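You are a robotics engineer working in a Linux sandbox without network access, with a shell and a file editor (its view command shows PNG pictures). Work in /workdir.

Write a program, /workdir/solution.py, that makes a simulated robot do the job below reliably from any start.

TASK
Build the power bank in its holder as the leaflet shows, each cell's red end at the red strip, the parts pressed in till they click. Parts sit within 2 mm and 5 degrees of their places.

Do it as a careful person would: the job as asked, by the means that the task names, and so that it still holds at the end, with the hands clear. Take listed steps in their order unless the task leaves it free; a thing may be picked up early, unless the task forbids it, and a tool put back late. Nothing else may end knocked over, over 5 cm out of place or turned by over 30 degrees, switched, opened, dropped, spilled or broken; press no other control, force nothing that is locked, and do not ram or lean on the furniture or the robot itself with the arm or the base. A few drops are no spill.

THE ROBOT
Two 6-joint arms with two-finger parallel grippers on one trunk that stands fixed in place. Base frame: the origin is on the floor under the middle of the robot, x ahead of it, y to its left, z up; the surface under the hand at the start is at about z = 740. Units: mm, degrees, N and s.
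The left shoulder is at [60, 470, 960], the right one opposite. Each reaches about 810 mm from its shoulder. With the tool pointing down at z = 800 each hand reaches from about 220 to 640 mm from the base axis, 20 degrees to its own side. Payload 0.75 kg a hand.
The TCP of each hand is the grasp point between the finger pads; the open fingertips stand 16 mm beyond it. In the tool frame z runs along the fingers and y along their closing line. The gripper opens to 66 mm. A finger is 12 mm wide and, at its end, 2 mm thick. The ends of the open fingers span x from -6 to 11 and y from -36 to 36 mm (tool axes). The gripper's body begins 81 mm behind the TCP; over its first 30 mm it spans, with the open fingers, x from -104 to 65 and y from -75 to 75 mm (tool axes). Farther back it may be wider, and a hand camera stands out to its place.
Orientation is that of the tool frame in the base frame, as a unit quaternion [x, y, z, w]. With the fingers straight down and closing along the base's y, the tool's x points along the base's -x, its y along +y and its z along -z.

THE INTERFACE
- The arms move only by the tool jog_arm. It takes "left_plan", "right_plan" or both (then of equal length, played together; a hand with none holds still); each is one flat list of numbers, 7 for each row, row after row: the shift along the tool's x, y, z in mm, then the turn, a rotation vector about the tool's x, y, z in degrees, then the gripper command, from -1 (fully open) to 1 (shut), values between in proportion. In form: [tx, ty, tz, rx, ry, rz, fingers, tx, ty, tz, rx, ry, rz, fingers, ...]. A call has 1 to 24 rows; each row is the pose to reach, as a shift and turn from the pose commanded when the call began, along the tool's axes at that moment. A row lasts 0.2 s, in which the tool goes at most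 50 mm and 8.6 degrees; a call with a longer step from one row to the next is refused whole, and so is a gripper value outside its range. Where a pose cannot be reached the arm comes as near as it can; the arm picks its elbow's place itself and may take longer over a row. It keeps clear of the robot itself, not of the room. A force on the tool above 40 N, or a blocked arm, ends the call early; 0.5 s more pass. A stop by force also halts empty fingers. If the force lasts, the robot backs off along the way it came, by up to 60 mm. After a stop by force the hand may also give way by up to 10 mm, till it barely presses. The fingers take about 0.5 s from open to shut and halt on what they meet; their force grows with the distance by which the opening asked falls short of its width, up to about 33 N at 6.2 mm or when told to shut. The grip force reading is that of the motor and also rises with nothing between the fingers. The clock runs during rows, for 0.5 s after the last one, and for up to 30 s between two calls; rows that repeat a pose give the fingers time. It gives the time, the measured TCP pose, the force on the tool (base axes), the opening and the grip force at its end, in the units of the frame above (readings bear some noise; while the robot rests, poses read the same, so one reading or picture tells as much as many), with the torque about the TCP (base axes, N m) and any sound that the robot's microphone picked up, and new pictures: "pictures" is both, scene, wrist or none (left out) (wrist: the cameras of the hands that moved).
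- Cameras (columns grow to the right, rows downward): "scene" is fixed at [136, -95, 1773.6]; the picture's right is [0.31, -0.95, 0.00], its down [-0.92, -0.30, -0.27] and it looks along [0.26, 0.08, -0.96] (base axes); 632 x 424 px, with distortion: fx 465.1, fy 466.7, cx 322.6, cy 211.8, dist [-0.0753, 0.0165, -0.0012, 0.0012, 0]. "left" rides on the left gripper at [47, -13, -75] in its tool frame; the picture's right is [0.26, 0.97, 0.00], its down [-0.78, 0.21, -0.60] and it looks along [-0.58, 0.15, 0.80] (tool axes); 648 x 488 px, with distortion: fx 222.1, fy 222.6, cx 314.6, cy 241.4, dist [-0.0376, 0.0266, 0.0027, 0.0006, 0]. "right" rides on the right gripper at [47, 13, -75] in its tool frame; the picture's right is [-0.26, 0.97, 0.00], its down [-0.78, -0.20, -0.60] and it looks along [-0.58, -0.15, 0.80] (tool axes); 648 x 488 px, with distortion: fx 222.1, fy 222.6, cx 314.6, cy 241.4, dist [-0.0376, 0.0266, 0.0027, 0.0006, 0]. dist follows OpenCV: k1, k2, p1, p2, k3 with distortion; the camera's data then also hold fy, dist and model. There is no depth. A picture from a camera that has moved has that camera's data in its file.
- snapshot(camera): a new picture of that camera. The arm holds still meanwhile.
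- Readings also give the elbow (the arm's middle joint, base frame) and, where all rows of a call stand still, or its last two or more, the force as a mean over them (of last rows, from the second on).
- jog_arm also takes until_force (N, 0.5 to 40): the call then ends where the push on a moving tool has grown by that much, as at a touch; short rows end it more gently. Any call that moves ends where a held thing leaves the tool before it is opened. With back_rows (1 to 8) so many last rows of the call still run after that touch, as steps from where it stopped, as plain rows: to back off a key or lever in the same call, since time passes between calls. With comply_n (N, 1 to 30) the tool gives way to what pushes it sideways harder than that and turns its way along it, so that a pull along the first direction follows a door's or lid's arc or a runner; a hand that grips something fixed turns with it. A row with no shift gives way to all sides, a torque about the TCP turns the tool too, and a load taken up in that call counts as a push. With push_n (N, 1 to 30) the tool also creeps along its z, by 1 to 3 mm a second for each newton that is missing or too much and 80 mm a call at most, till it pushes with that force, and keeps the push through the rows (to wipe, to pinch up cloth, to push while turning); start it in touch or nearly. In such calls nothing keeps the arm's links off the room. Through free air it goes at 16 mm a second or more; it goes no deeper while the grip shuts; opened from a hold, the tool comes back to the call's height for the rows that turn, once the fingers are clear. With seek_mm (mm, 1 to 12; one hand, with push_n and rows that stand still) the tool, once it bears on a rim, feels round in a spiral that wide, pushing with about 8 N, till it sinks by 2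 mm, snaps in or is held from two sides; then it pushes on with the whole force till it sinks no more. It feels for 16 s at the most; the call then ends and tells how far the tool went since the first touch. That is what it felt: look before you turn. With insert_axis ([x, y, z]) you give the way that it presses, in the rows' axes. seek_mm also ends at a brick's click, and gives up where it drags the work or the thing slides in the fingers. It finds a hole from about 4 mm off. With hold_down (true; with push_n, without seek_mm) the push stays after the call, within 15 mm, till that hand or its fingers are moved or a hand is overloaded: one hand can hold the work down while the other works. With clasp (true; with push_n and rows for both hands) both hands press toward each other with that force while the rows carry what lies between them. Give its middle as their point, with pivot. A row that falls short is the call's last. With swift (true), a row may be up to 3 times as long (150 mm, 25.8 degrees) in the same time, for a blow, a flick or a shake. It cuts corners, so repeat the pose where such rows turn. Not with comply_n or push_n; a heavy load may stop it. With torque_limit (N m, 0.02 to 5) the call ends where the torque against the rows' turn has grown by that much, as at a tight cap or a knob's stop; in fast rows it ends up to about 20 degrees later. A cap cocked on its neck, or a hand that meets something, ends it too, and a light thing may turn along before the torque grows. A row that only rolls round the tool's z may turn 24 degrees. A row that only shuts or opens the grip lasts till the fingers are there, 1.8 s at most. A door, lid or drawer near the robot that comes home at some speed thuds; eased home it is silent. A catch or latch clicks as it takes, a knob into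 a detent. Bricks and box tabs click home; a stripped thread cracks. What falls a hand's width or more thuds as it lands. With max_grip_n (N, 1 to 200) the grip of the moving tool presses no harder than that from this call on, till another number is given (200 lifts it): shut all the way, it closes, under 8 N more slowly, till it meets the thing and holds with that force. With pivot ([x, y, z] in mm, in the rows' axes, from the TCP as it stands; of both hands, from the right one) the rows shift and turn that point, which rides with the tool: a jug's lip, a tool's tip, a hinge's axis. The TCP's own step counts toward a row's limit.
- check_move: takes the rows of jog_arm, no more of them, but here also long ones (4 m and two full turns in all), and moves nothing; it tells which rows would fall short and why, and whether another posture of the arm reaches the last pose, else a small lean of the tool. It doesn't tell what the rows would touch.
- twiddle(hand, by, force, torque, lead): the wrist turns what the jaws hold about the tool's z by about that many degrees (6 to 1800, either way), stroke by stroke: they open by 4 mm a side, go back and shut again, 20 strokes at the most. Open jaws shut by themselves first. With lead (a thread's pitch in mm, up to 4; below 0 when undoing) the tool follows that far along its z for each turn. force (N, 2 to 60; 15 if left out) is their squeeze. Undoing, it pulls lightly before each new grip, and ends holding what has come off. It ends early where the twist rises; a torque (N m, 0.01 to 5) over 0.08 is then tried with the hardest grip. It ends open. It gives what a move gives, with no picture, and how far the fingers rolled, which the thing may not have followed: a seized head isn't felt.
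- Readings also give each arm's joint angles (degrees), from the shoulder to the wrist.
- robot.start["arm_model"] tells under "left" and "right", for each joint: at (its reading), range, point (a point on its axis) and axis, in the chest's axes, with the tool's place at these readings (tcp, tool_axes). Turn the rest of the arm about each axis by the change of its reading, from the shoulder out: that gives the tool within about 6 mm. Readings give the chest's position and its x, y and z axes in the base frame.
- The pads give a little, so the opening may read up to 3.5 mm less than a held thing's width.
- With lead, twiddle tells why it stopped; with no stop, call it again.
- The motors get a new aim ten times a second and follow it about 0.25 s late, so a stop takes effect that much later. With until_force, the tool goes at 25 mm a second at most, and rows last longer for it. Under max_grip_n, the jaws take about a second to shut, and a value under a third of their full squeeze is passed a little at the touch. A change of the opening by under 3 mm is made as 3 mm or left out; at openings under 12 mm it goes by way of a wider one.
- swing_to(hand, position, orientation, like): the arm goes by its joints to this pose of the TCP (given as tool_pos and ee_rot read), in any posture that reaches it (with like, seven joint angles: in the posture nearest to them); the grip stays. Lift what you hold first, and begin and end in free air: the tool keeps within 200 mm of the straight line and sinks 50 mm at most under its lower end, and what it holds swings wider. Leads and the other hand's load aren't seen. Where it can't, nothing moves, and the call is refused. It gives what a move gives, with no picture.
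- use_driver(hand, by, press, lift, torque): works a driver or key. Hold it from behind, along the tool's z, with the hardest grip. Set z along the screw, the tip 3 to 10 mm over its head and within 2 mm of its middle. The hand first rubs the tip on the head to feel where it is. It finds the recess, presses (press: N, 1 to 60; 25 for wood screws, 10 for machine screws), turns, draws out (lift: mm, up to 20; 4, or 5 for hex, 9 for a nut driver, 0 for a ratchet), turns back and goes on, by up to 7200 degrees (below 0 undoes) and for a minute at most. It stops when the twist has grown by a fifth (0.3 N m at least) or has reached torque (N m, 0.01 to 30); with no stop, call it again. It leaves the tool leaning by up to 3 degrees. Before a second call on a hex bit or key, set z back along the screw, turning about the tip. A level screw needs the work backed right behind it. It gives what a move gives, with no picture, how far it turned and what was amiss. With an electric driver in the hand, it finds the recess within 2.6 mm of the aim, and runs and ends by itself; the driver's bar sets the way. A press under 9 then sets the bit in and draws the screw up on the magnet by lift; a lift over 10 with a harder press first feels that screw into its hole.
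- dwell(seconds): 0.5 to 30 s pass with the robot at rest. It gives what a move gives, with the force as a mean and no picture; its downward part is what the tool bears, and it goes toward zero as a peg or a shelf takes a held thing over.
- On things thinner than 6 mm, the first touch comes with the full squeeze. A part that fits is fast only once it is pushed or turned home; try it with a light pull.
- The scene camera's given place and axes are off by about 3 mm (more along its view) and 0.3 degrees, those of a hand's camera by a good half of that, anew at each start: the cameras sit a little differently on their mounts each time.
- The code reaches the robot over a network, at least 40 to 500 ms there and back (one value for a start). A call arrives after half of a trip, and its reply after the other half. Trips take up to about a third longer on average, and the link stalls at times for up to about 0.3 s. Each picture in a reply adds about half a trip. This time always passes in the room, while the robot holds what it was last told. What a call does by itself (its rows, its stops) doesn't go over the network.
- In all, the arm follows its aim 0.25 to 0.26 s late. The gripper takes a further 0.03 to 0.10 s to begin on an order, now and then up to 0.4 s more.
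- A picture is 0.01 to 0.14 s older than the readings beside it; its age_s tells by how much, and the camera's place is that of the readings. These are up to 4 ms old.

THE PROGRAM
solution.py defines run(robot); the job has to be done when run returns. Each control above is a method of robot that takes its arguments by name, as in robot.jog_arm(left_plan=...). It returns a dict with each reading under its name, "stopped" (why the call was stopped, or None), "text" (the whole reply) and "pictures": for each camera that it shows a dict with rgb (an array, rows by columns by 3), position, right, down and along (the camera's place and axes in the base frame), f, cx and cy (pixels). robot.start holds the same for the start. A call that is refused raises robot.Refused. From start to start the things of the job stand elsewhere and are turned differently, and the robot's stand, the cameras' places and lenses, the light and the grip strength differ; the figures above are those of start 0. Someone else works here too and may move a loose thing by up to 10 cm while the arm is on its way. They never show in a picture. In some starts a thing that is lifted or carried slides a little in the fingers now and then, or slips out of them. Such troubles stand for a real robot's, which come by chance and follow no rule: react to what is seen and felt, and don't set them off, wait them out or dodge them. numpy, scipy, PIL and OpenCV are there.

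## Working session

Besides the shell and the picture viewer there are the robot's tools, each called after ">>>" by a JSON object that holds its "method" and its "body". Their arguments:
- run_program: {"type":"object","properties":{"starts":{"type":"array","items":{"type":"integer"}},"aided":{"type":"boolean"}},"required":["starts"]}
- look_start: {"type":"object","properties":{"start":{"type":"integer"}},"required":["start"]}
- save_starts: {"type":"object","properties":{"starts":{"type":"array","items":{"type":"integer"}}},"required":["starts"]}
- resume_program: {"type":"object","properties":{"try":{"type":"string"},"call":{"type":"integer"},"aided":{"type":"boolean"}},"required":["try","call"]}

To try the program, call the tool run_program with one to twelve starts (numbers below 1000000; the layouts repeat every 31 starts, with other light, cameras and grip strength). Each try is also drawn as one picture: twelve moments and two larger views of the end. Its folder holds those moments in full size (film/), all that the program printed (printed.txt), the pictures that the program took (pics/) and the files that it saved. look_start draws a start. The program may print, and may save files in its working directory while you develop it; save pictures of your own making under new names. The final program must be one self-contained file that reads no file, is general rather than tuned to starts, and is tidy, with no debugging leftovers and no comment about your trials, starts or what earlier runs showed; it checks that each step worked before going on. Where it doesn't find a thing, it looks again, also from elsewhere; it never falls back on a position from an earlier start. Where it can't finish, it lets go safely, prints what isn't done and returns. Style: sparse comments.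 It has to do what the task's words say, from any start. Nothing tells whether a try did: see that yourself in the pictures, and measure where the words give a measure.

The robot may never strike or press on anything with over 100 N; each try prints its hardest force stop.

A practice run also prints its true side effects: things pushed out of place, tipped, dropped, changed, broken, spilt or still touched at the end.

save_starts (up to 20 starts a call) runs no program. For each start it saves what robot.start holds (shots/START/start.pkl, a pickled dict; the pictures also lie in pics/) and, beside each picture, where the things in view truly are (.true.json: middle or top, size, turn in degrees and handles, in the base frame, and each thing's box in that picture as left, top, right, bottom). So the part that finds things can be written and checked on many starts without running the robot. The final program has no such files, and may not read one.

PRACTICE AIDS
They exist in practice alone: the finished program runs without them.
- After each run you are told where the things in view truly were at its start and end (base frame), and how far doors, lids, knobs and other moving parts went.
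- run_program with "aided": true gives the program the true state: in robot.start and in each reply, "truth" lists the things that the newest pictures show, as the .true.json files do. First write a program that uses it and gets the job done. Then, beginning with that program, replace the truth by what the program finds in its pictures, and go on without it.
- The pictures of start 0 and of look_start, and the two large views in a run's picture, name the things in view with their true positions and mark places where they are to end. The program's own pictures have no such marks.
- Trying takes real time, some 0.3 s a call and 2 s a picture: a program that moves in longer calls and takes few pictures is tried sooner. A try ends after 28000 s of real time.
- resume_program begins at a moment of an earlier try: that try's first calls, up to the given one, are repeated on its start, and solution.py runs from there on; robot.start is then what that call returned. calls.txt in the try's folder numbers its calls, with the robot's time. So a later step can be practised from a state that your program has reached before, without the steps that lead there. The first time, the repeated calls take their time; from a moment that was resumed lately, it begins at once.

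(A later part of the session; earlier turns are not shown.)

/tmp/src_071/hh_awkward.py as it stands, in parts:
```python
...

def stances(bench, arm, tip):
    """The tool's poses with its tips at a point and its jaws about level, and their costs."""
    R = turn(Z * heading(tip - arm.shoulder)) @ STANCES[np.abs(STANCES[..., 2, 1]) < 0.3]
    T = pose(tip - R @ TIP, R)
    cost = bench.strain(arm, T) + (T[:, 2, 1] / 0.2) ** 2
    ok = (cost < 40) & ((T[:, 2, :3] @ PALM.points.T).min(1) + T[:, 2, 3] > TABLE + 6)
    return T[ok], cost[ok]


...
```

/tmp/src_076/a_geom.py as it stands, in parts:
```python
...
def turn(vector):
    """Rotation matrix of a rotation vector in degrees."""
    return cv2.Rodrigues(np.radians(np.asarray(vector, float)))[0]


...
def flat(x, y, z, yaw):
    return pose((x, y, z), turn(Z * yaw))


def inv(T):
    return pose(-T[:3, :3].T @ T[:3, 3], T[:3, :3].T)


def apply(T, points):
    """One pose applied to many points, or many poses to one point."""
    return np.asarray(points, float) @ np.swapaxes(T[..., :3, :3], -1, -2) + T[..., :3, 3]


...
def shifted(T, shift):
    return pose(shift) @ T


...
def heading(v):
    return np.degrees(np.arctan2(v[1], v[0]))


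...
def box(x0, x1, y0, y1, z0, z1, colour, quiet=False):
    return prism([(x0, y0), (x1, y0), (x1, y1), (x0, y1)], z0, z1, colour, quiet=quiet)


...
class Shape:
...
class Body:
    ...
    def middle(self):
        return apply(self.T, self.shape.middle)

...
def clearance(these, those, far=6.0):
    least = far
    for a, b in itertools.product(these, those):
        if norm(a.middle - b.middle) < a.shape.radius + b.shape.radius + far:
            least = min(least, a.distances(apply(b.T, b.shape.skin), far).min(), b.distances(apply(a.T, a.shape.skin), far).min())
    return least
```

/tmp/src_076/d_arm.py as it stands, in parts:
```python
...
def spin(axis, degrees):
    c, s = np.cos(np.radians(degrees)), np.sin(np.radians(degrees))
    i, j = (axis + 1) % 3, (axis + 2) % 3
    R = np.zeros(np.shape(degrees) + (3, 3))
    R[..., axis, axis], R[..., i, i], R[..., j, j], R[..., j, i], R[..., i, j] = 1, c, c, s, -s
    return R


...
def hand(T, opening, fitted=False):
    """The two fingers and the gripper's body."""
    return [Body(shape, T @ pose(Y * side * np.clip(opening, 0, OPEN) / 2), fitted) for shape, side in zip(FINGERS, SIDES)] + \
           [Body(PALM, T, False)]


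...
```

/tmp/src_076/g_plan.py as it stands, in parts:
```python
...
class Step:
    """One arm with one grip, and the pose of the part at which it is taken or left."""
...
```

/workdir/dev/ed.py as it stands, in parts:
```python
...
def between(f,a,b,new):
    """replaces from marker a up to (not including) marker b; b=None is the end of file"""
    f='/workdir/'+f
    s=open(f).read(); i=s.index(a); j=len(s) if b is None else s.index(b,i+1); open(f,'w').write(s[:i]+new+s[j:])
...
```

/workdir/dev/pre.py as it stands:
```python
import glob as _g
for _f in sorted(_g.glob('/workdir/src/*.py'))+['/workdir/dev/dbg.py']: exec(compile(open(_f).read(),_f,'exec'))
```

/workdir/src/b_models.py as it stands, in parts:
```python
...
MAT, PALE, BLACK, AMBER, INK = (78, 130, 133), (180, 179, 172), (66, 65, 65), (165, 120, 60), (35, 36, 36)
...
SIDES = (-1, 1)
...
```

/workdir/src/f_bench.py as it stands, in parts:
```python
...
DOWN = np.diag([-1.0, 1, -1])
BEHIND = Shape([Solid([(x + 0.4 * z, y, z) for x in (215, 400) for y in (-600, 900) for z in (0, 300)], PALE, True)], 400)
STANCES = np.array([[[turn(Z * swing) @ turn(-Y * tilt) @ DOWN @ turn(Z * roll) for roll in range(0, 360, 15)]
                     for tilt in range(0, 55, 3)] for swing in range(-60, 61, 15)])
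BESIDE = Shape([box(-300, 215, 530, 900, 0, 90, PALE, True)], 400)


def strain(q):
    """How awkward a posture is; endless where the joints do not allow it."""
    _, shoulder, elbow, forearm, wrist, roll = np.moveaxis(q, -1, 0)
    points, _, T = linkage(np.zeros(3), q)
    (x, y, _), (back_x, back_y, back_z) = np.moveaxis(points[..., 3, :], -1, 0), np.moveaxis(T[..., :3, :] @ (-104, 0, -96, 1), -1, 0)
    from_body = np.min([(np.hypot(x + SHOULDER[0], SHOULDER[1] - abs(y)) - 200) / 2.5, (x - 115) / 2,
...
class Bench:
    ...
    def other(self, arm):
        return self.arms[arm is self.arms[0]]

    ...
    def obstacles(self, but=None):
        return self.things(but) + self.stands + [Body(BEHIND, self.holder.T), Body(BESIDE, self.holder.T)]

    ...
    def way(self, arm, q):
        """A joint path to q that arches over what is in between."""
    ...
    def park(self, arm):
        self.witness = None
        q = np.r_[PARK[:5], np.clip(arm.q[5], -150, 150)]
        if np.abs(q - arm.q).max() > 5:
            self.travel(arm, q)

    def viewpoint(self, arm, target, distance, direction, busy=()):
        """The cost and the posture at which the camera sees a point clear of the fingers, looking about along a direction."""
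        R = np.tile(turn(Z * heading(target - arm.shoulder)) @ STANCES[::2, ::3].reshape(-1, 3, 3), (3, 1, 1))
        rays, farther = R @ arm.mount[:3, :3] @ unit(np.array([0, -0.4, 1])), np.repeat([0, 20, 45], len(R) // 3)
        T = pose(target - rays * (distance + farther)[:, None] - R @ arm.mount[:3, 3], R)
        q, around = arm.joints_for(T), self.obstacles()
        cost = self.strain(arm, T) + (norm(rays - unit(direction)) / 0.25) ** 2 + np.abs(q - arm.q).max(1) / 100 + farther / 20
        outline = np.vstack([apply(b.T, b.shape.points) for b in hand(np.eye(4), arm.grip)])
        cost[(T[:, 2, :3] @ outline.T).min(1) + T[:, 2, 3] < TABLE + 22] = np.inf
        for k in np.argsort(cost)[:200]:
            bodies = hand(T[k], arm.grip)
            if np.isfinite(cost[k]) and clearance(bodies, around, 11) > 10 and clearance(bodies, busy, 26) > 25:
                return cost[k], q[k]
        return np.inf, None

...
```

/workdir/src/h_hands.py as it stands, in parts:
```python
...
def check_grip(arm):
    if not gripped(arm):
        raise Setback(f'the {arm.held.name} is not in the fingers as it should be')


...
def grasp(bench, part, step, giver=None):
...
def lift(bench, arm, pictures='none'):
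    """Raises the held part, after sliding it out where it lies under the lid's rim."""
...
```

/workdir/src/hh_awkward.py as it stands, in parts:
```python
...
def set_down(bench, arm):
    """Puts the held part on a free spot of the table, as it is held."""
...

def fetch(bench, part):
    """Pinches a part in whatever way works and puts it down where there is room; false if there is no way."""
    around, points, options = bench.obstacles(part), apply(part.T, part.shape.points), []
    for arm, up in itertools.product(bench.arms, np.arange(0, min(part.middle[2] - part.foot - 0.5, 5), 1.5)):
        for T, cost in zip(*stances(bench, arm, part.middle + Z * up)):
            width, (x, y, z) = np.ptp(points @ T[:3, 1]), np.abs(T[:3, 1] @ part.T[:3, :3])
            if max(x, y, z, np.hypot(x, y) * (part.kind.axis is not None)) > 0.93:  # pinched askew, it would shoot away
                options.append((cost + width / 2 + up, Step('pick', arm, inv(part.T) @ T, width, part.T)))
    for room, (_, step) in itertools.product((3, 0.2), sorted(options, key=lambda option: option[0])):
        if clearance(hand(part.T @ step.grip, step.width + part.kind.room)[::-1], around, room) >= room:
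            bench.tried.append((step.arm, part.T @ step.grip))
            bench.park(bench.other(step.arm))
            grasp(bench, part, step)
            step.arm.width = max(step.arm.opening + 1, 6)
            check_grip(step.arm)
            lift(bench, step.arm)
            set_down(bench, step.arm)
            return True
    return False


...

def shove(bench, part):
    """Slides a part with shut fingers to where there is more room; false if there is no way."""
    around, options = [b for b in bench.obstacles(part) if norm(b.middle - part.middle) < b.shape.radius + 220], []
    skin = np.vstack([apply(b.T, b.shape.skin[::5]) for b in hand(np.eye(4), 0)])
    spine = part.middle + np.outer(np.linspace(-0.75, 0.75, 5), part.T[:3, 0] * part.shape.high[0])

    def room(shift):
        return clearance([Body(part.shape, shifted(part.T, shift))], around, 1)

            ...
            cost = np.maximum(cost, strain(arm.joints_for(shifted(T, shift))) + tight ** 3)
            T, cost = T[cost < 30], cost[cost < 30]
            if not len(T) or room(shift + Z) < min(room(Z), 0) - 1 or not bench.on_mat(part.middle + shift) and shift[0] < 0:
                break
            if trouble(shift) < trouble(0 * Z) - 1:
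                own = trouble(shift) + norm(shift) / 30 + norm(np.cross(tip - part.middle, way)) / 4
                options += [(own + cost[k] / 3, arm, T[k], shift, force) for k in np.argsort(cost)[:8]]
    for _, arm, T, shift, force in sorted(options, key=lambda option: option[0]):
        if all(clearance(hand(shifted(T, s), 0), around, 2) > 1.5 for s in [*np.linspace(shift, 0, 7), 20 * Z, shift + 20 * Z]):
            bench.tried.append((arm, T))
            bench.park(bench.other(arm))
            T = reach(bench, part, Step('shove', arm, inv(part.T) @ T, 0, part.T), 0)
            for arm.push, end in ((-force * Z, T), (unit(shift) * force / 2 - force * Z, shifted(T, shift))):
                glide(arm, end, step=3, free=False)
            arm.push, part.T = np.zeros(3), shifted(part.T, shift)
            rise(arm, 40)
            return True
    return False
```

```bash
cd /workdir && cat src/e_parts.py; cat /tmp/g2.py; cat /tmp/lay3.py
```

```text
# ---------------------------------------------------------------- the parts: their places and the ways to hold them

def grasps(close, width, tips, tilts, rise=5, cost=0.0, along=-Z):
    """Tool poses in a part's frame that pinch along an axis, tilted about it, with their widths and costs."""
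    found = []
    for tip, tilt, flip in itertools.product(np.reshape(tips, (-1, 3)), tilts, SIDES):
        z = turn(close * tilt) @ along
        R = np.c_[np.cross(close * flip, z), close * flip, z]
        found.append((pose(tip - along * rise * abs(np.sin(np.radians(tilt))) - R @ TIP, R), width, cost + abs(tip[0]) / 60))
    return found


def small_grasps(close, width, height):
    tilts = [0, 12, 24, 36, 42, 48, 54, 66, 78, 90, 102, 114, 126, 138, 156, 180]
    return [g for sign in SIDES for tilt in tilts[sign < 0:]
            for g in grasps(close, width, Z * height + turn(close * sign * tilt) @ Z * 1.2 * (tilt > 20), [sign * tilt], 0)]


def end_grasps(length, tilts, cost=1):
    """Grips from end to end, good only for fetching a part that lies."""
    return [g for tilt in tilts for g in grasps(Z, length, Z * length / 2 - turn(Z * tilt) @ X, [tilt], 0, cost, X)]


TILTS = np.arange(-48, 49, 8)
UPRIGHT, ON_FACE, ON_SIDE, UPSIDE_DOWN = (pose(rotation=turn(v)) for v in (0 * X, 90 * X, 90 * Y, 180 * X))
LEANING = [pose(rotation=turn(Y * angle)) for angle in (-30, -15, 15, 30)]
STRIP_GRIPS = -56, -44, -30, -15, 0, 15, 30, 44, 56
HALF_TURN = [UPRIGHT, flat(0, 0, 0, 180)]


class Kind:
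    """A sort of thing: how it looks and may lie, the turns that leave it the same, and the ways to hold it."""

    def __init__(self, name, colour, lies=(UPRIGHT,), symmetries=(UPRIGHT,), grips=(), rests=(), drop=1, entry=1.7, count=1, turn=180):
        self.name, self.shape, self.entry, self.count, self.turn = name, SHAPES[name], entry, count, turn
        self.step = np.clip(np.sort(self.shape.high - self.shape.low)[1] / 4, 3, 14)
        self.marks, self.sketch = Marks(self.shape, colour, 140, 1.5 + self.step / 3), Marks(self.shape, colour, 30, 1.5 + self.step)
        self.lies, self.symmetries, self.rests, self.drop = np.array(lies), np.array(symmetries), rests, drop
        self.grips, self.widths, self.costs = (np.array([g[k] for g in grips]) for k in range(3))
        self.axis, self.thin = {'cell': X, 'button': Z}.get(name), bool(self.shape.high[1] < 2)
        self.nose, self.small, self.room = 8 * (name == 'cell'), bool(self.shape.radius < 20), 6.5 if name == 'charger' else 9

    def likes(self, T, other):
        """The pose that looks the same as T and is turned least from another."""
        options = T @ self.symmetries
        if self.axis is not None:
            options = [S @ pose(rotation=turn(self.axis * twist_about(inv(S) @ other, self.axis))) for S in options]
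        return min(options, key=lambda S: gap(S, other)[1])


def twist_about(T, axis):
    q = Rotation.from_matrix(T[:3, :3]).as_quat()
    return wrap(2 * np.degrees(np.arctan2(q[:3] @ axis, q[3])))


def plate(name, colour, thickness, places):
    """A plate is held by its faces, and by its edges only to pick it up where it lies flat."""
    grips = grasps(Y, thickness, [(x, 0, 10.5) for x in places], TILTS)
    grips += grasps(Z, 17, [(x, 0.9 - thickness / 2, 8.5) for x in places if abs(x) < 35], TILTS, 5, 0, -Y)
    return Kind(name, colour, (UPRIGHT, ON_FACE, inv(ON_FACE)), HALF_TURN, grips, drop=3, entry=9, turn=90)


KINDS = {kind.name: kind for kind in (
    Kind('holder', AMBER, turn=30), Kind('short tray', PALE, turn=60), Kind('long tray', PALE, turn=45), Kind('lid', STEEL),
    Kind('cell', MINT, symmetries=[pose(rotation=turn(X * a)) for a in (0, -10, 10, -20, 20, -30, 30)],
         grips=grasps(Y, 18, [(x, 0, -3) for x in (-24, -12, 0, 12, 24)], TILTS, 4), rests=[UPRIGHT], drop=10, entry=16, count=6),
    Kind('charger', GREEN, grips=grasps(X, 12.35, (10.9, -7.5, 4.4), TILTS) + grasps(Y, 29.6, [(x, 0, 1) for x in (-10, 10)], TILTS, 5, 8),
         rests=[UPRIGHT]),
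    plate('red strip', RED, 2, STRIP_GRIPS), plate('white strip', WHITE, 2, STRIP_GRIPS),
    plate('guard', BLUE, 3, (-23, -12, 0, 12, 23)),
    Kind('torch', YELLOW, (UPRIGHT, ON_SIDE, ON_FACE, UPSIDE_DOWN), HALF_TURN,
         small_grasps(X, 10, 7) + small_grasps(Y, 12, 7) + end_grasps(14, range(0, 180, 12), 8), (UPRIGHT, ON_SIDE, ON_FACE)),
    Kind('button', ORANGE, (UPRIGHT, ON_FACE),
         [flat(0, 0, 0, yaw) @ end for yaw in range(0, 360, 15) for end in (UPRIGHT, shifted(UPSIDE_DOWN, 17 * Z))],
         small_grasps(X, 9, 8.5) + end_grasps(17, [0]), (UPRIGHT, ON_FACE, UPSIDE_DOWN)),
    Kind('gauge', WHITE, (UPRIGHT, ON_FACE, ON_SIDE, UPSIDE_DOWN), HALF_TURN,
         small_grasps(X, 26, 8) + small_grasps(Y, 11, 8) + end_grasps(16, range(6, 180, 12)), (UPRIGHT, ON_FACE)))}
LEVELS = {SHAPES['long tray']: [6], SHAPES['short tray']: [6, 15], SHAPES['lid']: [13], SHAPES['shell']: [FLOOR, 26]}
RACKS = {'charger': ('short tray', flat(45, -47.5, 15, -4)), 'guard': ('short tray', flat(73.5, 35.7, 6, 90)),
         'red strip': ('long tray', flat(118, 0, 6, 90)), 'white strip': ('long tray', flat(72, 0, 6, 90))}
TRAYS = SHAPES['long tray'], SHAPES['short tray']
BOARD = flat(0, POCKET, FLOOR + 0.5, 0)
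STEPS = [('charger', BOARD)] + [(name, BOARD @ flat(*SOCKETS[name][:2], 2.5, 0)) for name in ('torch', 'gauge', 'button')] + \
        [('guard', flat(0, SLOT, FLOOR, 0)), ('red strip', flat(34.1, 20.7, FLOOR, 90)), ('white strip', flat(-34.1, 20.7, FLOOR, 90))] + \
        [('cell', flat(0, y, FLOOR + 9, 0)) for y in BAYS[::-1]] + [('lid', flat(0, 0, 25.9, 0))]


class Part(Body):
    def __init__(self, name, T):
        super().__init__(SHAPES[name], T)
        self.name, self.kind, self.symmetries = name, KINDS[name], KINDS[name].symmetries
        self.seated, self.score, self.failures = False, 0, 0

    @property
    def foot(self):
        return apply(self.T, self.shape.points)[:, 2].min()

    @property
    def prone(self):
        return self.kind.thin and abs(self.T[2, 1]) > 0.99


def resting(shape, T, level):
    """The pose raised or lowered till the shape stands on a level."""
    return shifted(T, Z * (level - apply(T, shape.points)[:, 2].min()))


def levelled(part):
    """The pose of a part set square on the face that it nearly lies on."""
    axis = max(part.T[:3, :3].T if part.kind.axis is None else [part.T[:3, :3] @ part.kind.axis], key=lambda v: abs(v[2]))
    square = Z * np.sign(axis[2]) if abs(axis[2]) > 0.55 else axis * (1, 1, 0)
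    return turned(part.T, unit(np.cross(axis, square)) * angle_between(axis, square), part.middle)


# ---------------------------------------------------------------- finding things in pictures

def borne(points, supports, level):
    """Which of the points have something right under them at a level, and room above."""
    def distances(z):
        p = np.c_[points, np.full(len(points), z)]
        return np.min([np.full(len(p), z - TABLE)] + [b.shape.distances(apply(inv(b.T), p)) for b in supports], 0)
    return (distances(level) < 3) & (distances(level + 3) > -2)


def levels_of(supports):
    return {TABLE} | {round(b.T[2, 3] + h) for b in supports for h in LEVELS.get(b.shape, [])}


def lowered(part, view, level):
    """The part's pose moved along the line of sight till it stands on a level."""
    ray = part.middle - view.T[:3, 3]
    return shifted(part.T, ray / ray[2] * (level - part.foot))


def candidates(kind, lies, views, supports, region, limit):
    """Rough poses at which a thing's colours agree with the views, the best first."""
    shape, marks, step, poses = kind.shape, kind.marks, kind.step, []
    yaws = np.linspace(-180, 180, int(np.clip(6 * shape.radius / step, 12, 60)), endpoint=False)
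    turns = np.array([flat(0, 0, 0, yaw) for yaw in yaws if abs(yaw) <= kind.turn])
    pixels = [np.argwhere(v.likeness(marks.colours[0])[::2, ::2] > 0.5)[:, ::-1] * 2 for v in views]
    levels = levels_of([] if shape in TRAYS else supports)
    for lie, level, stand in itertools.product(lies, levels, (0, 20) if kind.name == 'lid' else (0,)):
        T = resting(shape, lie, level + stand)
        middle = apply(T, shape.middle)
        seeds = np.vstack([np.zeros((0, 3))] + [v.on_level(p, middle[2]) for v, p in zip(views, pixels) if len(p)])
        seeds = np.rint(seeds[region(seeds), :2] / step).astype(int)
        votes = np.zeros((512, 512), np.float32)
        np.add.at(votes, tuple(seeds.T + 200), 1)
        votes = cv2.blur(votes, (9, 9) if kind.name == 'holder' else (3, 3))
        seeds = np.argwhere(votes > 0.15)
        seeds = (seeds[np.argsort(-votes[tuple(seeds.T)])] - 200) * step
        seeds = seeds[borne(seeds, supports, level)][:1500]
        found = np.tile(turns @ shifted(T, -middle * (1, 1, 0)), (len(seeds), 1, 1, 1))
        found[..., :2, 3] += seeds[:, None]
        poses.append(found.reshape(-1, 4, 4))
    poses, rng = np.concatenate(poses), np.random.default_rng(0)
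    for body, u in itertools.product(supports, (-0.7, 0, 0.7)):
        spine = apply(inv(body.T), apply(poses, shape.middle + X * u * shape.high[0]))
        near = np.flatnonzero(((spine > body.shape.low - 5) & (spine < body.shape.high + 5)).all(1))
        poses = np.delete(poses, near[body.shape.distances(spine[near]) < min(shape.high - shape.middle) - 5], 0)
    for pattern in (kind.sketch, marks):
        poses = poses[np.argsort(-pattern.agreement(poses, views)[0])[:1500]]
    poses = distinct(kind, poses, 3 * limit + 6)
    for size in (0.7, 0.5, 0.35, 0.2) if len(poses) else ():
        steps = rng.normal(size=(50, 4)) * size * (step, step, 2.5, yaws[1] - yaws[0]) * (np.arange(50) > 0)[:, None]
        slides = rng.normal(size=50) * size * shape.high[0] / 7 * (np.arange(50) % 2)
        tried = np.array([[shifted(turned(T, Z * s[3], apply(T, shape.middle)), s[:3] + T[:3, 0] * (1, 1, 0) * slide)
                           for s, slide in zip(steps, slides)] for T in poses])
        score = marks.agreement(tried.reshape(-1, 4, 4), views)[0].reshape(len(poses), -1)
        poses = tried[np.arange(len(poses)), score.argmax(1)][np.argsort(-score.max(1))]
    return distinct(kind, poses, limit)


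def distinct(kind, poses, limit):
    """The first of the poses that differ from one another."""
    kept = []
    while len(poses) and len(kept) < limit:
        kept.append(poses[0])
        near = norm(apply(poses, kind.shape.middle) - apply(poses[0], kind.shape.middle)) < max(6, kind.shape.radius / 3)
        same = (poses[0] @ kind.symmetries)[:, None, :3, :3]
        alike = (poses[:, :3, :3] * same).sum((2, 3)).max(0) > 1 + 2 * np.cos(np.radians(30))
        poses = poses[~(near & alike)]
    return np.array(kept)


def refine(part, views, others, size=3.0, reaches=(10, 5, 3), gripping=False):
    """Fits a lying thing in several views, as the last of them sees it, and gives it a score."""
    lean = size / 2 if gripping else 2 * size if part.shape.radius < 70 else min(size / 4, 0.8)
    if part.kind.small or part.prone:  # its lean cannot be told well enough from pictures
        part.T, lean = levelled(part), 0
    shifts, axes = (size, size, min(size, 4)), np.diag([lean, lean, min(3 * size, 60 * size / part.shape.radius)])
    if level := part.kind.thin and abs(part.T[2, 0]) < 0.01:  # from the side, a slope is easily taken for a turn
        axes = np.array([lean * part.T[:3, 0], axes[2]])
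    if gripping and part.kind.thin and abs(part.T[2, 1]) < 0.9:  # edge-on, little but its heading and its place across can be told
        shifts, axes = part.T[:3, :3].T * [[size / 8], [size], [size / 8]], part.T[None, :3, 2] * size / 2
    if part.kind.axis is not None:
        along = part.T[:3, :3] @ part.kind.axis
        axes = (axes - np.outer(axes @ along, along)).round(6)
    for body in others:
        body.fitted = False
    part.fitted = True
    seeing = [v for v in views if part.kind.marks.agreement(part.T[None], [v])[1][0] > 0.15]
    starts = [v.T for v in seeing]
    Fit([(v, [part] + others) for v in seeing],
        [freedom([part], part.middle, shifts, axes)] + [freedom([v], v.T[:3, 3], 0.002 * norm(v.T[:3, 3] - part.middle), 0.1) for v in seeing], reaches, 250)
    weights = (0.3, 0.8) if part.name == 'white strip' else (1, 0.5)  # in shade it has the colour of its tray
    part.score = np.dot(weights, (part.kind.marks.agreement(part.T[None], views)[0][0], share(part))) - 0.1 * (part.kind.thin and not level)
    if seeing:
        part.T = starts[-1] @ inv(seeing[-1].T) @ part.T
    for view, T in zip(seeing, starts):
        view.T = T
    if part.shape in TRAYS:
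        part.T = flat(*part.T[:2, 3], TABLE, heading(part.T[:3, 0]))
    if part.kind.thin and part.T[2, 2] > 0.95:  # a slight lean is hard to see, and the fingers take it out
        part.T = turned(part.T, -part.T[:3, 0] * np.degrees(np.arcsin(part.T[2, 1])), apply(part.T, 13 * Z))


def fit_ends(name, T, view, others, depth):
    """A plate slid lengthwise and along the line of sight till its ends fit, which are too short to count in a general fit."""
    part = Part(name, T)
    part.fitted = True
    Fit([(view, [part] + others)], [freedom([part], part.middle, [12 * T[:3, 0], depth * unit(part.middle - view.T[:3, 3])], 0)], (36, 10))
    refine(part, [view], others, 1.5, (5, 3))
    return part


def top_shown(part, view):
    """From -1 to 1, how surely a view shows a block's lens or display where the block's pose has it."""
    top = part.shape.solids[-1]
    points = apply(part.T, top.points.max(0) * [(x, y, 1) for x in (-0.55, 0.55) for y in (-0.3, -0.1, 0.1, 0.3)])
    pixels, facing = view.project(points), unit(view.T[:3, 3] - points.mean(0)) @ part.T[:3, 2]
    x, y = pixels[view.inside(pixels)].round().astype(int).T
    free = view.depths[y // 4, x // 4] > apply(inv(view.T), points)[:, 2].min() - 5
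    shown = (2 * view.likeness(top.colour)[y, x] - 1) @ free / len(points) * np.clip(4 * facing - 1, 0, 1)
    return min(shown, max(5 * share(part) - 2, 0))


def search(name, views, others, region, wanted=1, lies=None, hints=()):
    """The likeliest places of a kind of thing, fitted and scored, the best first."""
    kind = KINDS[name]
    for view in views if region or hints else ():
        view.cover(others)
    rough = candidates(kind, kind.lies if lies is None else lies, views, others, region, wanted + 2) if region else []
    found = [Part(name, T) for T in [*hints, *rough] + [T @ pose(rotation=turn(Y)) for T in rough if kind.thin and T[2, 2] > 0.5]]
    for k, part in enumerate(found):
        if kind.shape in TRAYS:
            refine(part, views, others, 15, (36, 12))
        refine(part, views, others)
        part.score += 0.2 * (k < len(hints))
    return sorted((p for p in found if p.score > 0.5 + 0.2 * kind.small and share(p) > (0.55 if name == 'white strip' else 0.25)), key=lambda p: -p.score)
exec(open('/workdir/dev/pre.py').read()); exec(open('/workdir/dev/lay.py').read())
ST=np.array([turn(Z * swing) @ turn(-Y * tilt) @ DOWN @ turn(Z * roll) for roll in range(0, 360, 5) for tilt in range(30, 50, 1) for swing in range(-45, 46, 5)])
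for seated in (2,0):
    b=true_bench(19)
    for n,place in STEPS[:seated]:
        p=b.named(n); p.T=b.shell.T@place; p.seated=True
    part=b.named('gauge'); pts=apply(part.T,part.shape.points); around=b.obstacles(part); print('seated',seated,b.holder.T[:3,3])
    for arm in b.arms:
      for up in (1.5,4.5):
        R = turn(Z * heading(part.middle - arm.shoulder)) @ ST
        T=pose(part.middle+Z*up-R@TIP,R); q=arm.joints_for(T); c=strain(q)
        al=np.abs(T[:,:3,1]@part.T[:3,:3]).max(1)
        ok=np.flatnonzero((al>0.93)&(np.abs(T[:,2,1])<0.25)&(c<40)); rooms=np.array([clearance(hand(T[k],np.ptp(pts@T[k,:3,1])+9)[::-1],around) for k in ok])
        print(arm.side,up,len(ok))
        for j in np.argsort(-rooms)[:3]:
            k=ok[j]; H=hand(T[k],35); print('   ',q[k].round(),'strain %.0f'%c[k],'al %.2f'%al[k],'lean %.2f'%T[k,2,1],'tilt %.0f'%angle_between(T[k,:3,2],-Z),'room %.1f'%rooms[j],[(getattr(o,'name','h/s'),round(clearance(H,[o],10),1)) for o in around if clearance(H,[o],10)<8])
exec(open('/workdir/dev/pre.py').read()); exec(open('/workdir/dev/lay.py').read())
class Done(Exception): pass
def reach(b,part,step,*a):
    T=part.T@step.grip; f=sys._getframe(1).f_locals
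    print('   ',step.what,step.arm.side,step.arm.joints_for(T).round(),'w %.0f'%step.width,'tip',(apply(T,TIP)-part.middle).round(),'z',T[:3,2].round(2),'room %.1f'%clearance(hand(T,step.width+9*(step.width>0)),b.obstacles(part)),f.get('shift')); raise Done
Bench.park=lambda *a:0
for s,name in ((3,'gauge'),(14,'gauge'),(19,'gauge'),(30,'gauge'),(21,'button'),(27,'button'),(9,'cell'),(24,'cell')):
    b=true_bench(s)
    for n,place in STEPS:
        if n==name: break
        p=b.named(n); p.T=b.shell.T@place; p.seated=True
    part=min((p for p in b.parts if p.name==name),key=lambda p:clearance([p],[b.named('lid')],20)); print(s,name,part.middle)
    for f in (fetch,shove):
        t=time.time(); b.tried=[]
        try: print('   ',f.__name__,f(b,part))
        except Done: pass
        print('       %.0f s'%(time.time()-t),flush=True)
```

```bash
cd /workdir && cat dev/ed.py dev/lay.py && sed -n 1,185p src/a_geom.py
```

```text
def sub(f,a,b,n=1):
    f='/workdir/'+f if not f.startswith('/') else f
    s=open(f).read(); assert a in s,(f,a[:60]); open(f,'w').write(s.replace(a,b,n))
def between(f,a,b,new):
    """replaces from marker a up to (not including) marker b; b=None is the end of file"""
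    f='/workdir/'+f
    s=open(f).read(); i=s.index(a); j=len(s) if b is None else s.index(b,i+1); open(f,'w').write(s[:i]+new+s[j:])
A,B,C,D,E,F,G,H,I,J=['src/'+n+'.py' for n in 'a_geom b_models c_vision d_arm e_parts f_bench g_plan h_hands i_lid j_job'.split()]
def true_bench(s):
    st=pickle.load(open(f'/workdir/shots/{s}/start.pkl','rb'))
    b=Bench(type('R',(),dict(start=st,Refused=KeyError))); Tr=truth(s)
    for t in Tr:
        n=NAMES.get(t['name']); c=np.array(t['centre'],float); y=t['yaw']
        if n=='red strip': b.holder.T=b.shell.T=flat(485 if c[0]<610 else 535, round((c[1]-250)/50)*50+15,740,0)
        if n in('red strip','guard'):
            T=flat(*c[:2],746,y+180)@inv(RACKS[n][1]); b.parts.append(Part(RACKS[n][0],T))
        if not n: continue
        R={'cell':flat(0,0,0,y+90),'charger':flat(0,0,0,y+90),'lid':flat(0,0,0,y+90),'gauge':flat(0,0,0,y+90)@ON_FACE,'torch':flat(0,0,0,y+90)@ON_SIDE,'button':flat(0,0,0,y+90)@ON_FACE}.get(n,flat(0,0,0,y))
        p=Part(n,R); p.T=shifted(R,c-p.middle)
        if p.kind.small: p.T=resting(p.shape,p.T,t['foot_top_z'][0] if t['foot_top_z'][0]>741 else TABLE)
        b.parts.append(p)
    for t in Tr:
        if t['name']=='lower shell' and norm(b.holder.T[:2,3]-t['centre'][:2])>3: print('holder?',s); b.holder.T=b.shell.T=flat(*t['centre'][:2],TABLE,0)
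    return b
"""Builds the power bank in its holder with two soft arms, guided by the hand cameras."""
import contextlib
import functools
import itertools

import cv2
import numpy as np
from scipy.spatial import ConvexHull
from scipy.spatial.transform import Rotation

TABLE = 740.0
X, Y, Z = np.eye(3)


# ---------------------------------------------------------------- poses

def turn(vector):
    """Rotation matrix of a rotation vector in degrees."""
    return cv2.Rodrigues(np.radians(np.asarray(vector, float)))[0]


def turn_of(matrix):
    return Rotation.from_matrix(matrix[..., :3, :3]).as_rotvec(degrees=True)


def pose(position=(0, 0, 0), rotation=np.eye(3)):
    T = np.zeros(np.broadcast_shapes(np.shape(position)[:-1], rotation.shape[:-2]) + (4, 4))
    T[..., :3, :3], T[..., :3, 3], T[..., 3, 3] = rotation, position, 1
    return T


def flat(x, y, z, yaw):
    return pose((x, y, z), turn(Z * yaw))


def inv(T):
    return pose(-T[:3, :3].T @ T[:3, 3], T[:3, :3].T)


def apply(T, points):
    """One pose applied to many points, or many poses to one point."""
    return np.asarray(points, float) @ np.swapaxes(T[..., :3, :3], -1, -2) + T[..., :3, 3]


def turned(T, vector, about):
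    R = turn(vector)
    return pose(about - R @ about, R) @ T


def shifted(T, shift):
    return pose(shift) @ T


def screw(twist):
    """Rigid motion of a twist (shift at the origin, turn in radians)."""
    v, w = twist[:3], twist[3:]
    a = np.linalg.norm(w) + 1e-9
    wv = np.cross(w, v)
    shift = v + wv * 2 * (np.sin(a / 2) / a) ** 2 + np.cross(w, wv) * ((a - np.sin(a)) / a ** 3 if a > 1e-3 else 1 / 6)
    return pose(shift, cv2.Rodrigues(w)[0])


def norm(v):
    return np.linalg.norm(v, axis=-1)


def unit(v):
    return v / (norm(v)[..., None] + 1e-12)


def heading(v):
    return np.degrees(np.arctan2(v[1], v[0]))


def wrap(angle):
    return (angle + 180) % 360 - 180


def angle_between(a, b):
    return np.degrees(np.arccos(np.clip(unit(a) @ unit(b), -1, 1)))


def gap(A, B):
    """Distance and angle between two poses."""
    return norm(A[:3, 3] - B[:3, 3]), norm(turn_of(inv(A) @ B))


def blend(A, B, u):
    return pose(A[:3, 3] + u * (B[:3, 3] - A[:3, 3]), A[:3, :3] @ turn(u * turn_of(inv(A) @ B)))


# ---------------------------------------------------------------- shapes

class Solid:
    """A convex piece of a thing. Quiet pieces hide what is behind them but give no edges."""

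    def __init__(self, points, colour, quiet=False):
        self.points, self.colour, self.quiet = np.asarray(points, float), colour, quiet
        self.hull = hull = ConvexHull(self.points)
        same = np.abs(hull.equations[:, None] - hull.equations).max(2) < 1e-5
        first, face = np.unique(same.argmax(1), return_inverse=True)
        self.normals, self.offsets = hull.equations[first, :3], hull.equations[first, 3]
        self.edges = [(*np.delete(hull.simplices[i], k), face[i], face[j])
                      for i, row in enumerate(hull.neighbors) for k, j in enumerate(row) if i < j and face[i] != face[j]]


def prism(outline, z0, z1, colour, frame=np.eye(4), quiet=False):
    return Solid(apply(frame, [(x, y, z) for z in (z0, z1) for x, y in outline]), colour, quiet)


def box(x0, x1, y0, y1, z0, z1, colour, quiet=False):
    return prism([(x0, y0), (x1, y0), (x1, y1), (x0, y1)], z0, z1, colour, quiet=quiet)


def circle(x, y, radius, n=20):
    a = np.arange(n) * 2 * np.pi / n
    return np.c_[x + radius * np.cos(a), y + radius * np.sin(a)]


def rounded(half_x, half_y, radius):
    a = np.radians((np.arange(4)[:, None] * 90 + np.linspace(0, 90, 5)).ravel())
    sx, sy = np.repeat([1, -1, -1, 1], 5), np.repeat([1, 1, -1, -1], 5)
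    return np.c_[sx * (half_x - radius) + radius * np.cos(a), sy * (half_y - radius) + radius * np.sin(a)]


def rim(x, y, half_x, half_y, wall, z0, z1, colour):
    """Four walls round an opening."""
    a, b = half_x + wall, half_y + wall
    return [box(x + s * half_x, x + s * a, y - b, y + b, z0, z1, colour) for s in (-1, 1)] + \
           [box(x - half_x, x + half_x, y + s * half_y, y + s * b, z0, z1, colour) for s in (-1, 1)]


class Shape:
    def __init__(self, solids, grain=5):
        self.solids = solids
        self.planes = np.vstack([np.c_[s.normals, s.offsets] for s in solids])
        self.first_plane = np.cumsum([0] + [len(s.offsets) for s in solids])[:-1]
        self.skin = np.unique(np.vstack([np.linspace(s.points[a], s.points[b], int(norm(s.points[a] - s.points[b]) / grain) + 2)
                                         for s in solids for a, b, _, _ in s.edges]).round(1), axis=0)
        self.points = np.vstack([s.points for s in solids])
        self.first = np.cumsum([0] + [len(s.points) for s in solids])[:-1]
        self.low, self.high = self.points.min(0), self.points.max(0)
        self.middle, self.radius = (self.low + self.high) / 2, norm(self.high - self.low) / 2
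        rows = []
        for k, s in enumerate(solids):
            for a, b, f, g in [] if s.quiet else s.edges:
                n = int(norm(s.points[a] - s.points[b]) / 8) + 1
                rows += [(k, self.first[k] + a, self.first[k] + b, i / n, (i + 1) / n, *s.normals[f], *s.normals[g])
                         for i in range(n)]
        rows = np.array(rows).reshape(-1, 11)
        self.owner, self.ends = rows[:, 0].astype(int), rows[:, 1:3].astype(int)
        self.span, self.n1, self.n2 = rows[:, 3:5], rows[:, 5:8], rows[:, 8:]
        a, b = self.points[self.ends[:, 0]], self.points[self.ends[:, 1]]
        self.a, self.b = a + (b - a) * self.span[:, :1], a + (b - a) * self.span[:, 1:]
        self.sharp = (self.n1 * self.n2).sum(1) < 0.85

    def distances(self, points):
        """How far each point is from the shape, below zero inside."""
        return np.maximum.reduceat(points @ self.planes[:, :3].T + self.planes[:, 3], self.first_plane, axis=1).min(1)


class Body:
    """A shape at a pose. Only fitted bodies give edges to a fit."""

    def __init__(self, shape, T, fitted=True):
        self.shape, self.T, self.fitted = shape, T, fitted
        self.support = self.seen = 0

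    @property
    def middle(self):
        return apply(self.T, self.shape.middle)

    def distances(self, points, far):
        s, p = self.shape, apply(inv(self.T), points)
        near, found = ((p > s.low - far) & (p < s.high + far)).all(-1), np.full(p.shape[:-1], float(far))
        found[near] = s.distances(p[near])
        return found


def clearance(these, those, far=6.0):
    least = far
    for a, b in itertools.product(these, those):
        if norm(a.middle - b.middle) < a.shape.radius + b.shape.radius + far:
            least = min(least, a.distances(apply(b.T, b.shape.skin), far).min(), b.distances(apply(a.T, a.shape.skin), far).min())
    return least
```

```bash
cd /workdir && ./e <<'EOF'
K='src/hh_awkward.py'
sub(F,'''STANCES = np.array([[[turn(Z * swing) @ turn(-Y * tilt) @ DOWN @ turn(Z * roll) for roll in range(0, 360, 15)]
                     for tilt in range(0, 55, 3)] for swing in range(-60, 61, 15)])
BESIDE = Shape([box(-300, 215, 530, 900, 0, 90, PALE, True)], 400)
''','''BESIDE = Shape([box(-300, 215, 530, 900, 0, 90, PALE, True)], 400)


def attitudes(step):
    """A grid of the tool's swings, tilts and rolls."""
    swing, tilt, roll = np.mgrid[-60:61:5 * step, 0:55:step, 0:360:5 * step]
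    return spin(2, swing) @ spin(1, -tilt) @ DOWN @ spin(2, roll)
''')
sub(F,"STANCES[::2, ::3].reshape(-1, 3, 3)","attitudes(3)[::2, ::3].reshape(-1, 3, 3)")
sub(H,'''def stances(bench, arm, tip):
    """The tool's poses with its tips at a point and its jaws about level, and their costs."""
    R = turn(Z * heading(tip - arm.shoulder)) @ STANCES[np.abs(STANCES[..., 2, 1]) < 0.3]
''','''def stances(bench, arm, tip, step=3):
    """The tool's poses with its tips at a point and its jaws about level, and their costs."""
    R = turn(Z * heading(tip - arm.shoulder)) @ attitudes(step)
    R = R[np.abs(R[..., 2, 1]) < 0.3]
''')
between(K,'def fetch(','def shove(','''def pinches(bench, part, step):
    """All grips on a lying part that an arm can take, the best first."""
    points, options = apply(part.T, part.shape.points), []
    for arm, up in itertools.product(bench.arms, np.arange(0, min(part.middle[2] - part.foot - 0.5, 5), 1.5)):
        for T, cost in zip(*stances(bench, arm, part.middle + Z * up, step)):
            width, (x, y, z) = np.ptp(points @ T[:3, 1]), np.abs(T[:3, 1] @ part.T[:3, :3])
            if max(x, y, z, np.hypot(x, y) * (part.kind.axis is not None)) > 0.93:  # pinched askew, it would shoot away
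                options.append((cost + width / 2 + up, Step('pick', arm, inv(part.T) @ T, width, part.T)))
    return [step for _, step in sorted(options, key=lambda option: option[0])]


def fetch(bench, part):
    """Pinches a part in whatever way works and puts it down where there is room; false if there is no way."""
    around = bench.obstacles(part)
    for grid, room in ((3, 3), (3, 0.2), (1, 0.2), (1, -1.5)):
        for step in pinches(bench, part, grid):
            if all(clearance([body], around, 3) >= room for body in hand(part.T @ step.grip, step.width + part.kind.room)[::-1]):
                bench.tried.append((step.arm, part.T @ step.grip))
                bench.park(bench.other(step.arm))
                grasp(bench, part, step)
                step.arm.width = max(step.arm.opening + 1, 6)
                check_grip(step.arm)
                lift(bench, step.arm)
                set_down(bench, step.arm)
                return True
    return False


def shoves(part):
    """Where the tips may be set to slide a part, which way, and how hard they bear down: behind it, or on top of a block."""
    if part.name != 'cell':
        ways, corners = [turn(Z * yaw) @ X for yaw in range(0, 360, 15)], apply(part.T, part.shape.points) - part.middle
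        return [(part.middle + way * ((corners @ way).min() - 8), way, 0) for way in ways] + \\
               [(part.middle + Z * (corners[:, 2].max() + 2), way, 5) for way in ways[::2]]
    frame = flat(*part.middle, heading(part.T[:3, 0]))
    ways = [((-40, y, -2), X) for y in (0, -3, 3, -6, 6)] + [((x, -17, -2), Y) for x in (0, -27, 27)]
    return [(apply(frame, np.multiply(point, (side, side, 1))), frame[:3, :3] @ way * side, 0) for point, way in ways for side in SIDES]


''')
sub(K,'''        if all(clearance(hand(shifted(T, s), 0), around, 2) > 1.5 for s in [*np.linspace(shift, 0, 7), 20 * Z, shift + 20 * Z]):
''','''        if (force or clearance(hand(T, 0), [part]) > -2) and \\
                all(clearance(hand(shifted(T, s), 0), around, 2) > 1.5 for s in [*np.linspace(shift, 0, 7), 20 * Z, shift + 20 * Z]):
''')
EOF
grep -n STANCES src/* dev/*.py; ./mk r1 "loud=0,fails=14"; head -20 dev/pre.py; time python /tmp/lay3.py
```

```text
import glob as _g
for _f in sorted(_g.glob('/workdir/src/*.py'))+['/workdir/dev/dbg.py']: exec(compile(open(_f).read(),_f,'exec'))
3 gauge [644.  -74.  745.4]
    pick right [34. 67. 43.  0. 34. 15.] w 18 tip [0. 0. 0.] z [ 0.49  0.33 -0.81] room 3.3 None
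       0 s
    shove right [ 31.  65.  48.  22.  32. 146.] w 0 tip [0. 0. 7.] z [ 0.41  0.48 -0.78] room 6.0 [-37.5  -64.95   0.  ]
       3 s
14 gauge [614.  -45.  745.4]
    pick right [37. 63. 53. -0. 25.  0.] w 30 tip [0. 0. 0.] z [ 0.5   0.38 -0.78] room 5.8 None
       0 s
    shove right [ 33.  66.  50.  40.  22. -36.] w 0 tip [15. 15.  0.] z [ 0.45  0.59 -0.67] room 3.5 [-42.43 -42.43   0.  ]
       3 s
19 gauge [624.  -18.  745.4]
    pick right [ 38.  69.  39.   7.  32. -16.] w 31 tip [ 0. -0.  4.] z [ 0.46  0.44 -0.77] room 0.7 None
       4 s
    shove right [39. 67. 43.  0. 27. 15.] w 0 tip [0. 0. 7.] z [ 0.52  0.42 -0.74] room 4.3 [ -7.5  -12.99   0.  ]
       2 s
30 gauge [642.   64.  745.4]
    pick left [-38.  68.  43.  21.  34. -32.] w 21 tip [0. 0. 0.] z [ 0.59 -0.21 -0.78] room 3.3 None
       0 s
    shove left [-31.  65.  48. -26.  29.  37.] w 0 tip [0. 0. 7.] z [ 0.43 -0.51 -0.74] room 6.0 [-37.5   64.95   0.  ]
       2 s
21 button [625.   34.  744.5]
    pick left [-41.  69.  40.  20.  35. -46.] w 14 tip [0. 0. 0.] z [ 0.58 -0.24 -0.78] room 3.6 None
       0 s
    shove left [-38.  65.  49.  -0.  24.   0.] w 0 tip [ 0. -0.  6.] z [ 0.53 -0.41 -0.74] room 6.0 [ 0. 45.  0.]
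       2 s
27 button [652.  -74.  744.5]
    pick right [ 30.  68.  43.  21.  33. 147.] w 17 tip [0. 0. 0.] z [ 0.41  0.47 -0.78] room 5.2 None
       0 s
    shove right [ 30.  66.  46.  26.  30. -37.] w 0 tip [ 0. -0.  6.] z [ 0.44  0.5  -0.74] room 5.4 [-37.5  -64.95   0.  ]
       2 s
9 cell [322.  35. 749.]
    pick left [ -52.   42.   88.  -23.   46. -112.] w 67 tip [ 0. -0.  0.] z [-0.15 -0.27 -0.95] room 3.2 None
       12 s
    shove left [ -58.   35.  102.  -21.   30. -128.] w 0 tip [-40.   5.  -2.] z [-0.01 -0.31 -0.95] room 4.6 [74.99  1.31 -0.  ]
       13 s
24 cell [417. 156. 749.]
    pick left [ -41.   40.   88.    0.   52. -105.] w 66 tip [0. 0. 0.] z [ 0.  0. -1.] room 3.3 None
       7 s
    shove left [ -36.   31.  109.  -22.   32. -111.] w 0 tip [-35.  21.  -2.] z [ 0.01 -0.26 -0.97] room 6.0 [ 27.82 -11.24  -0.  ]
       8 s
real	0m58.752s
user	1m6.529s
sys	0m0.473s
```

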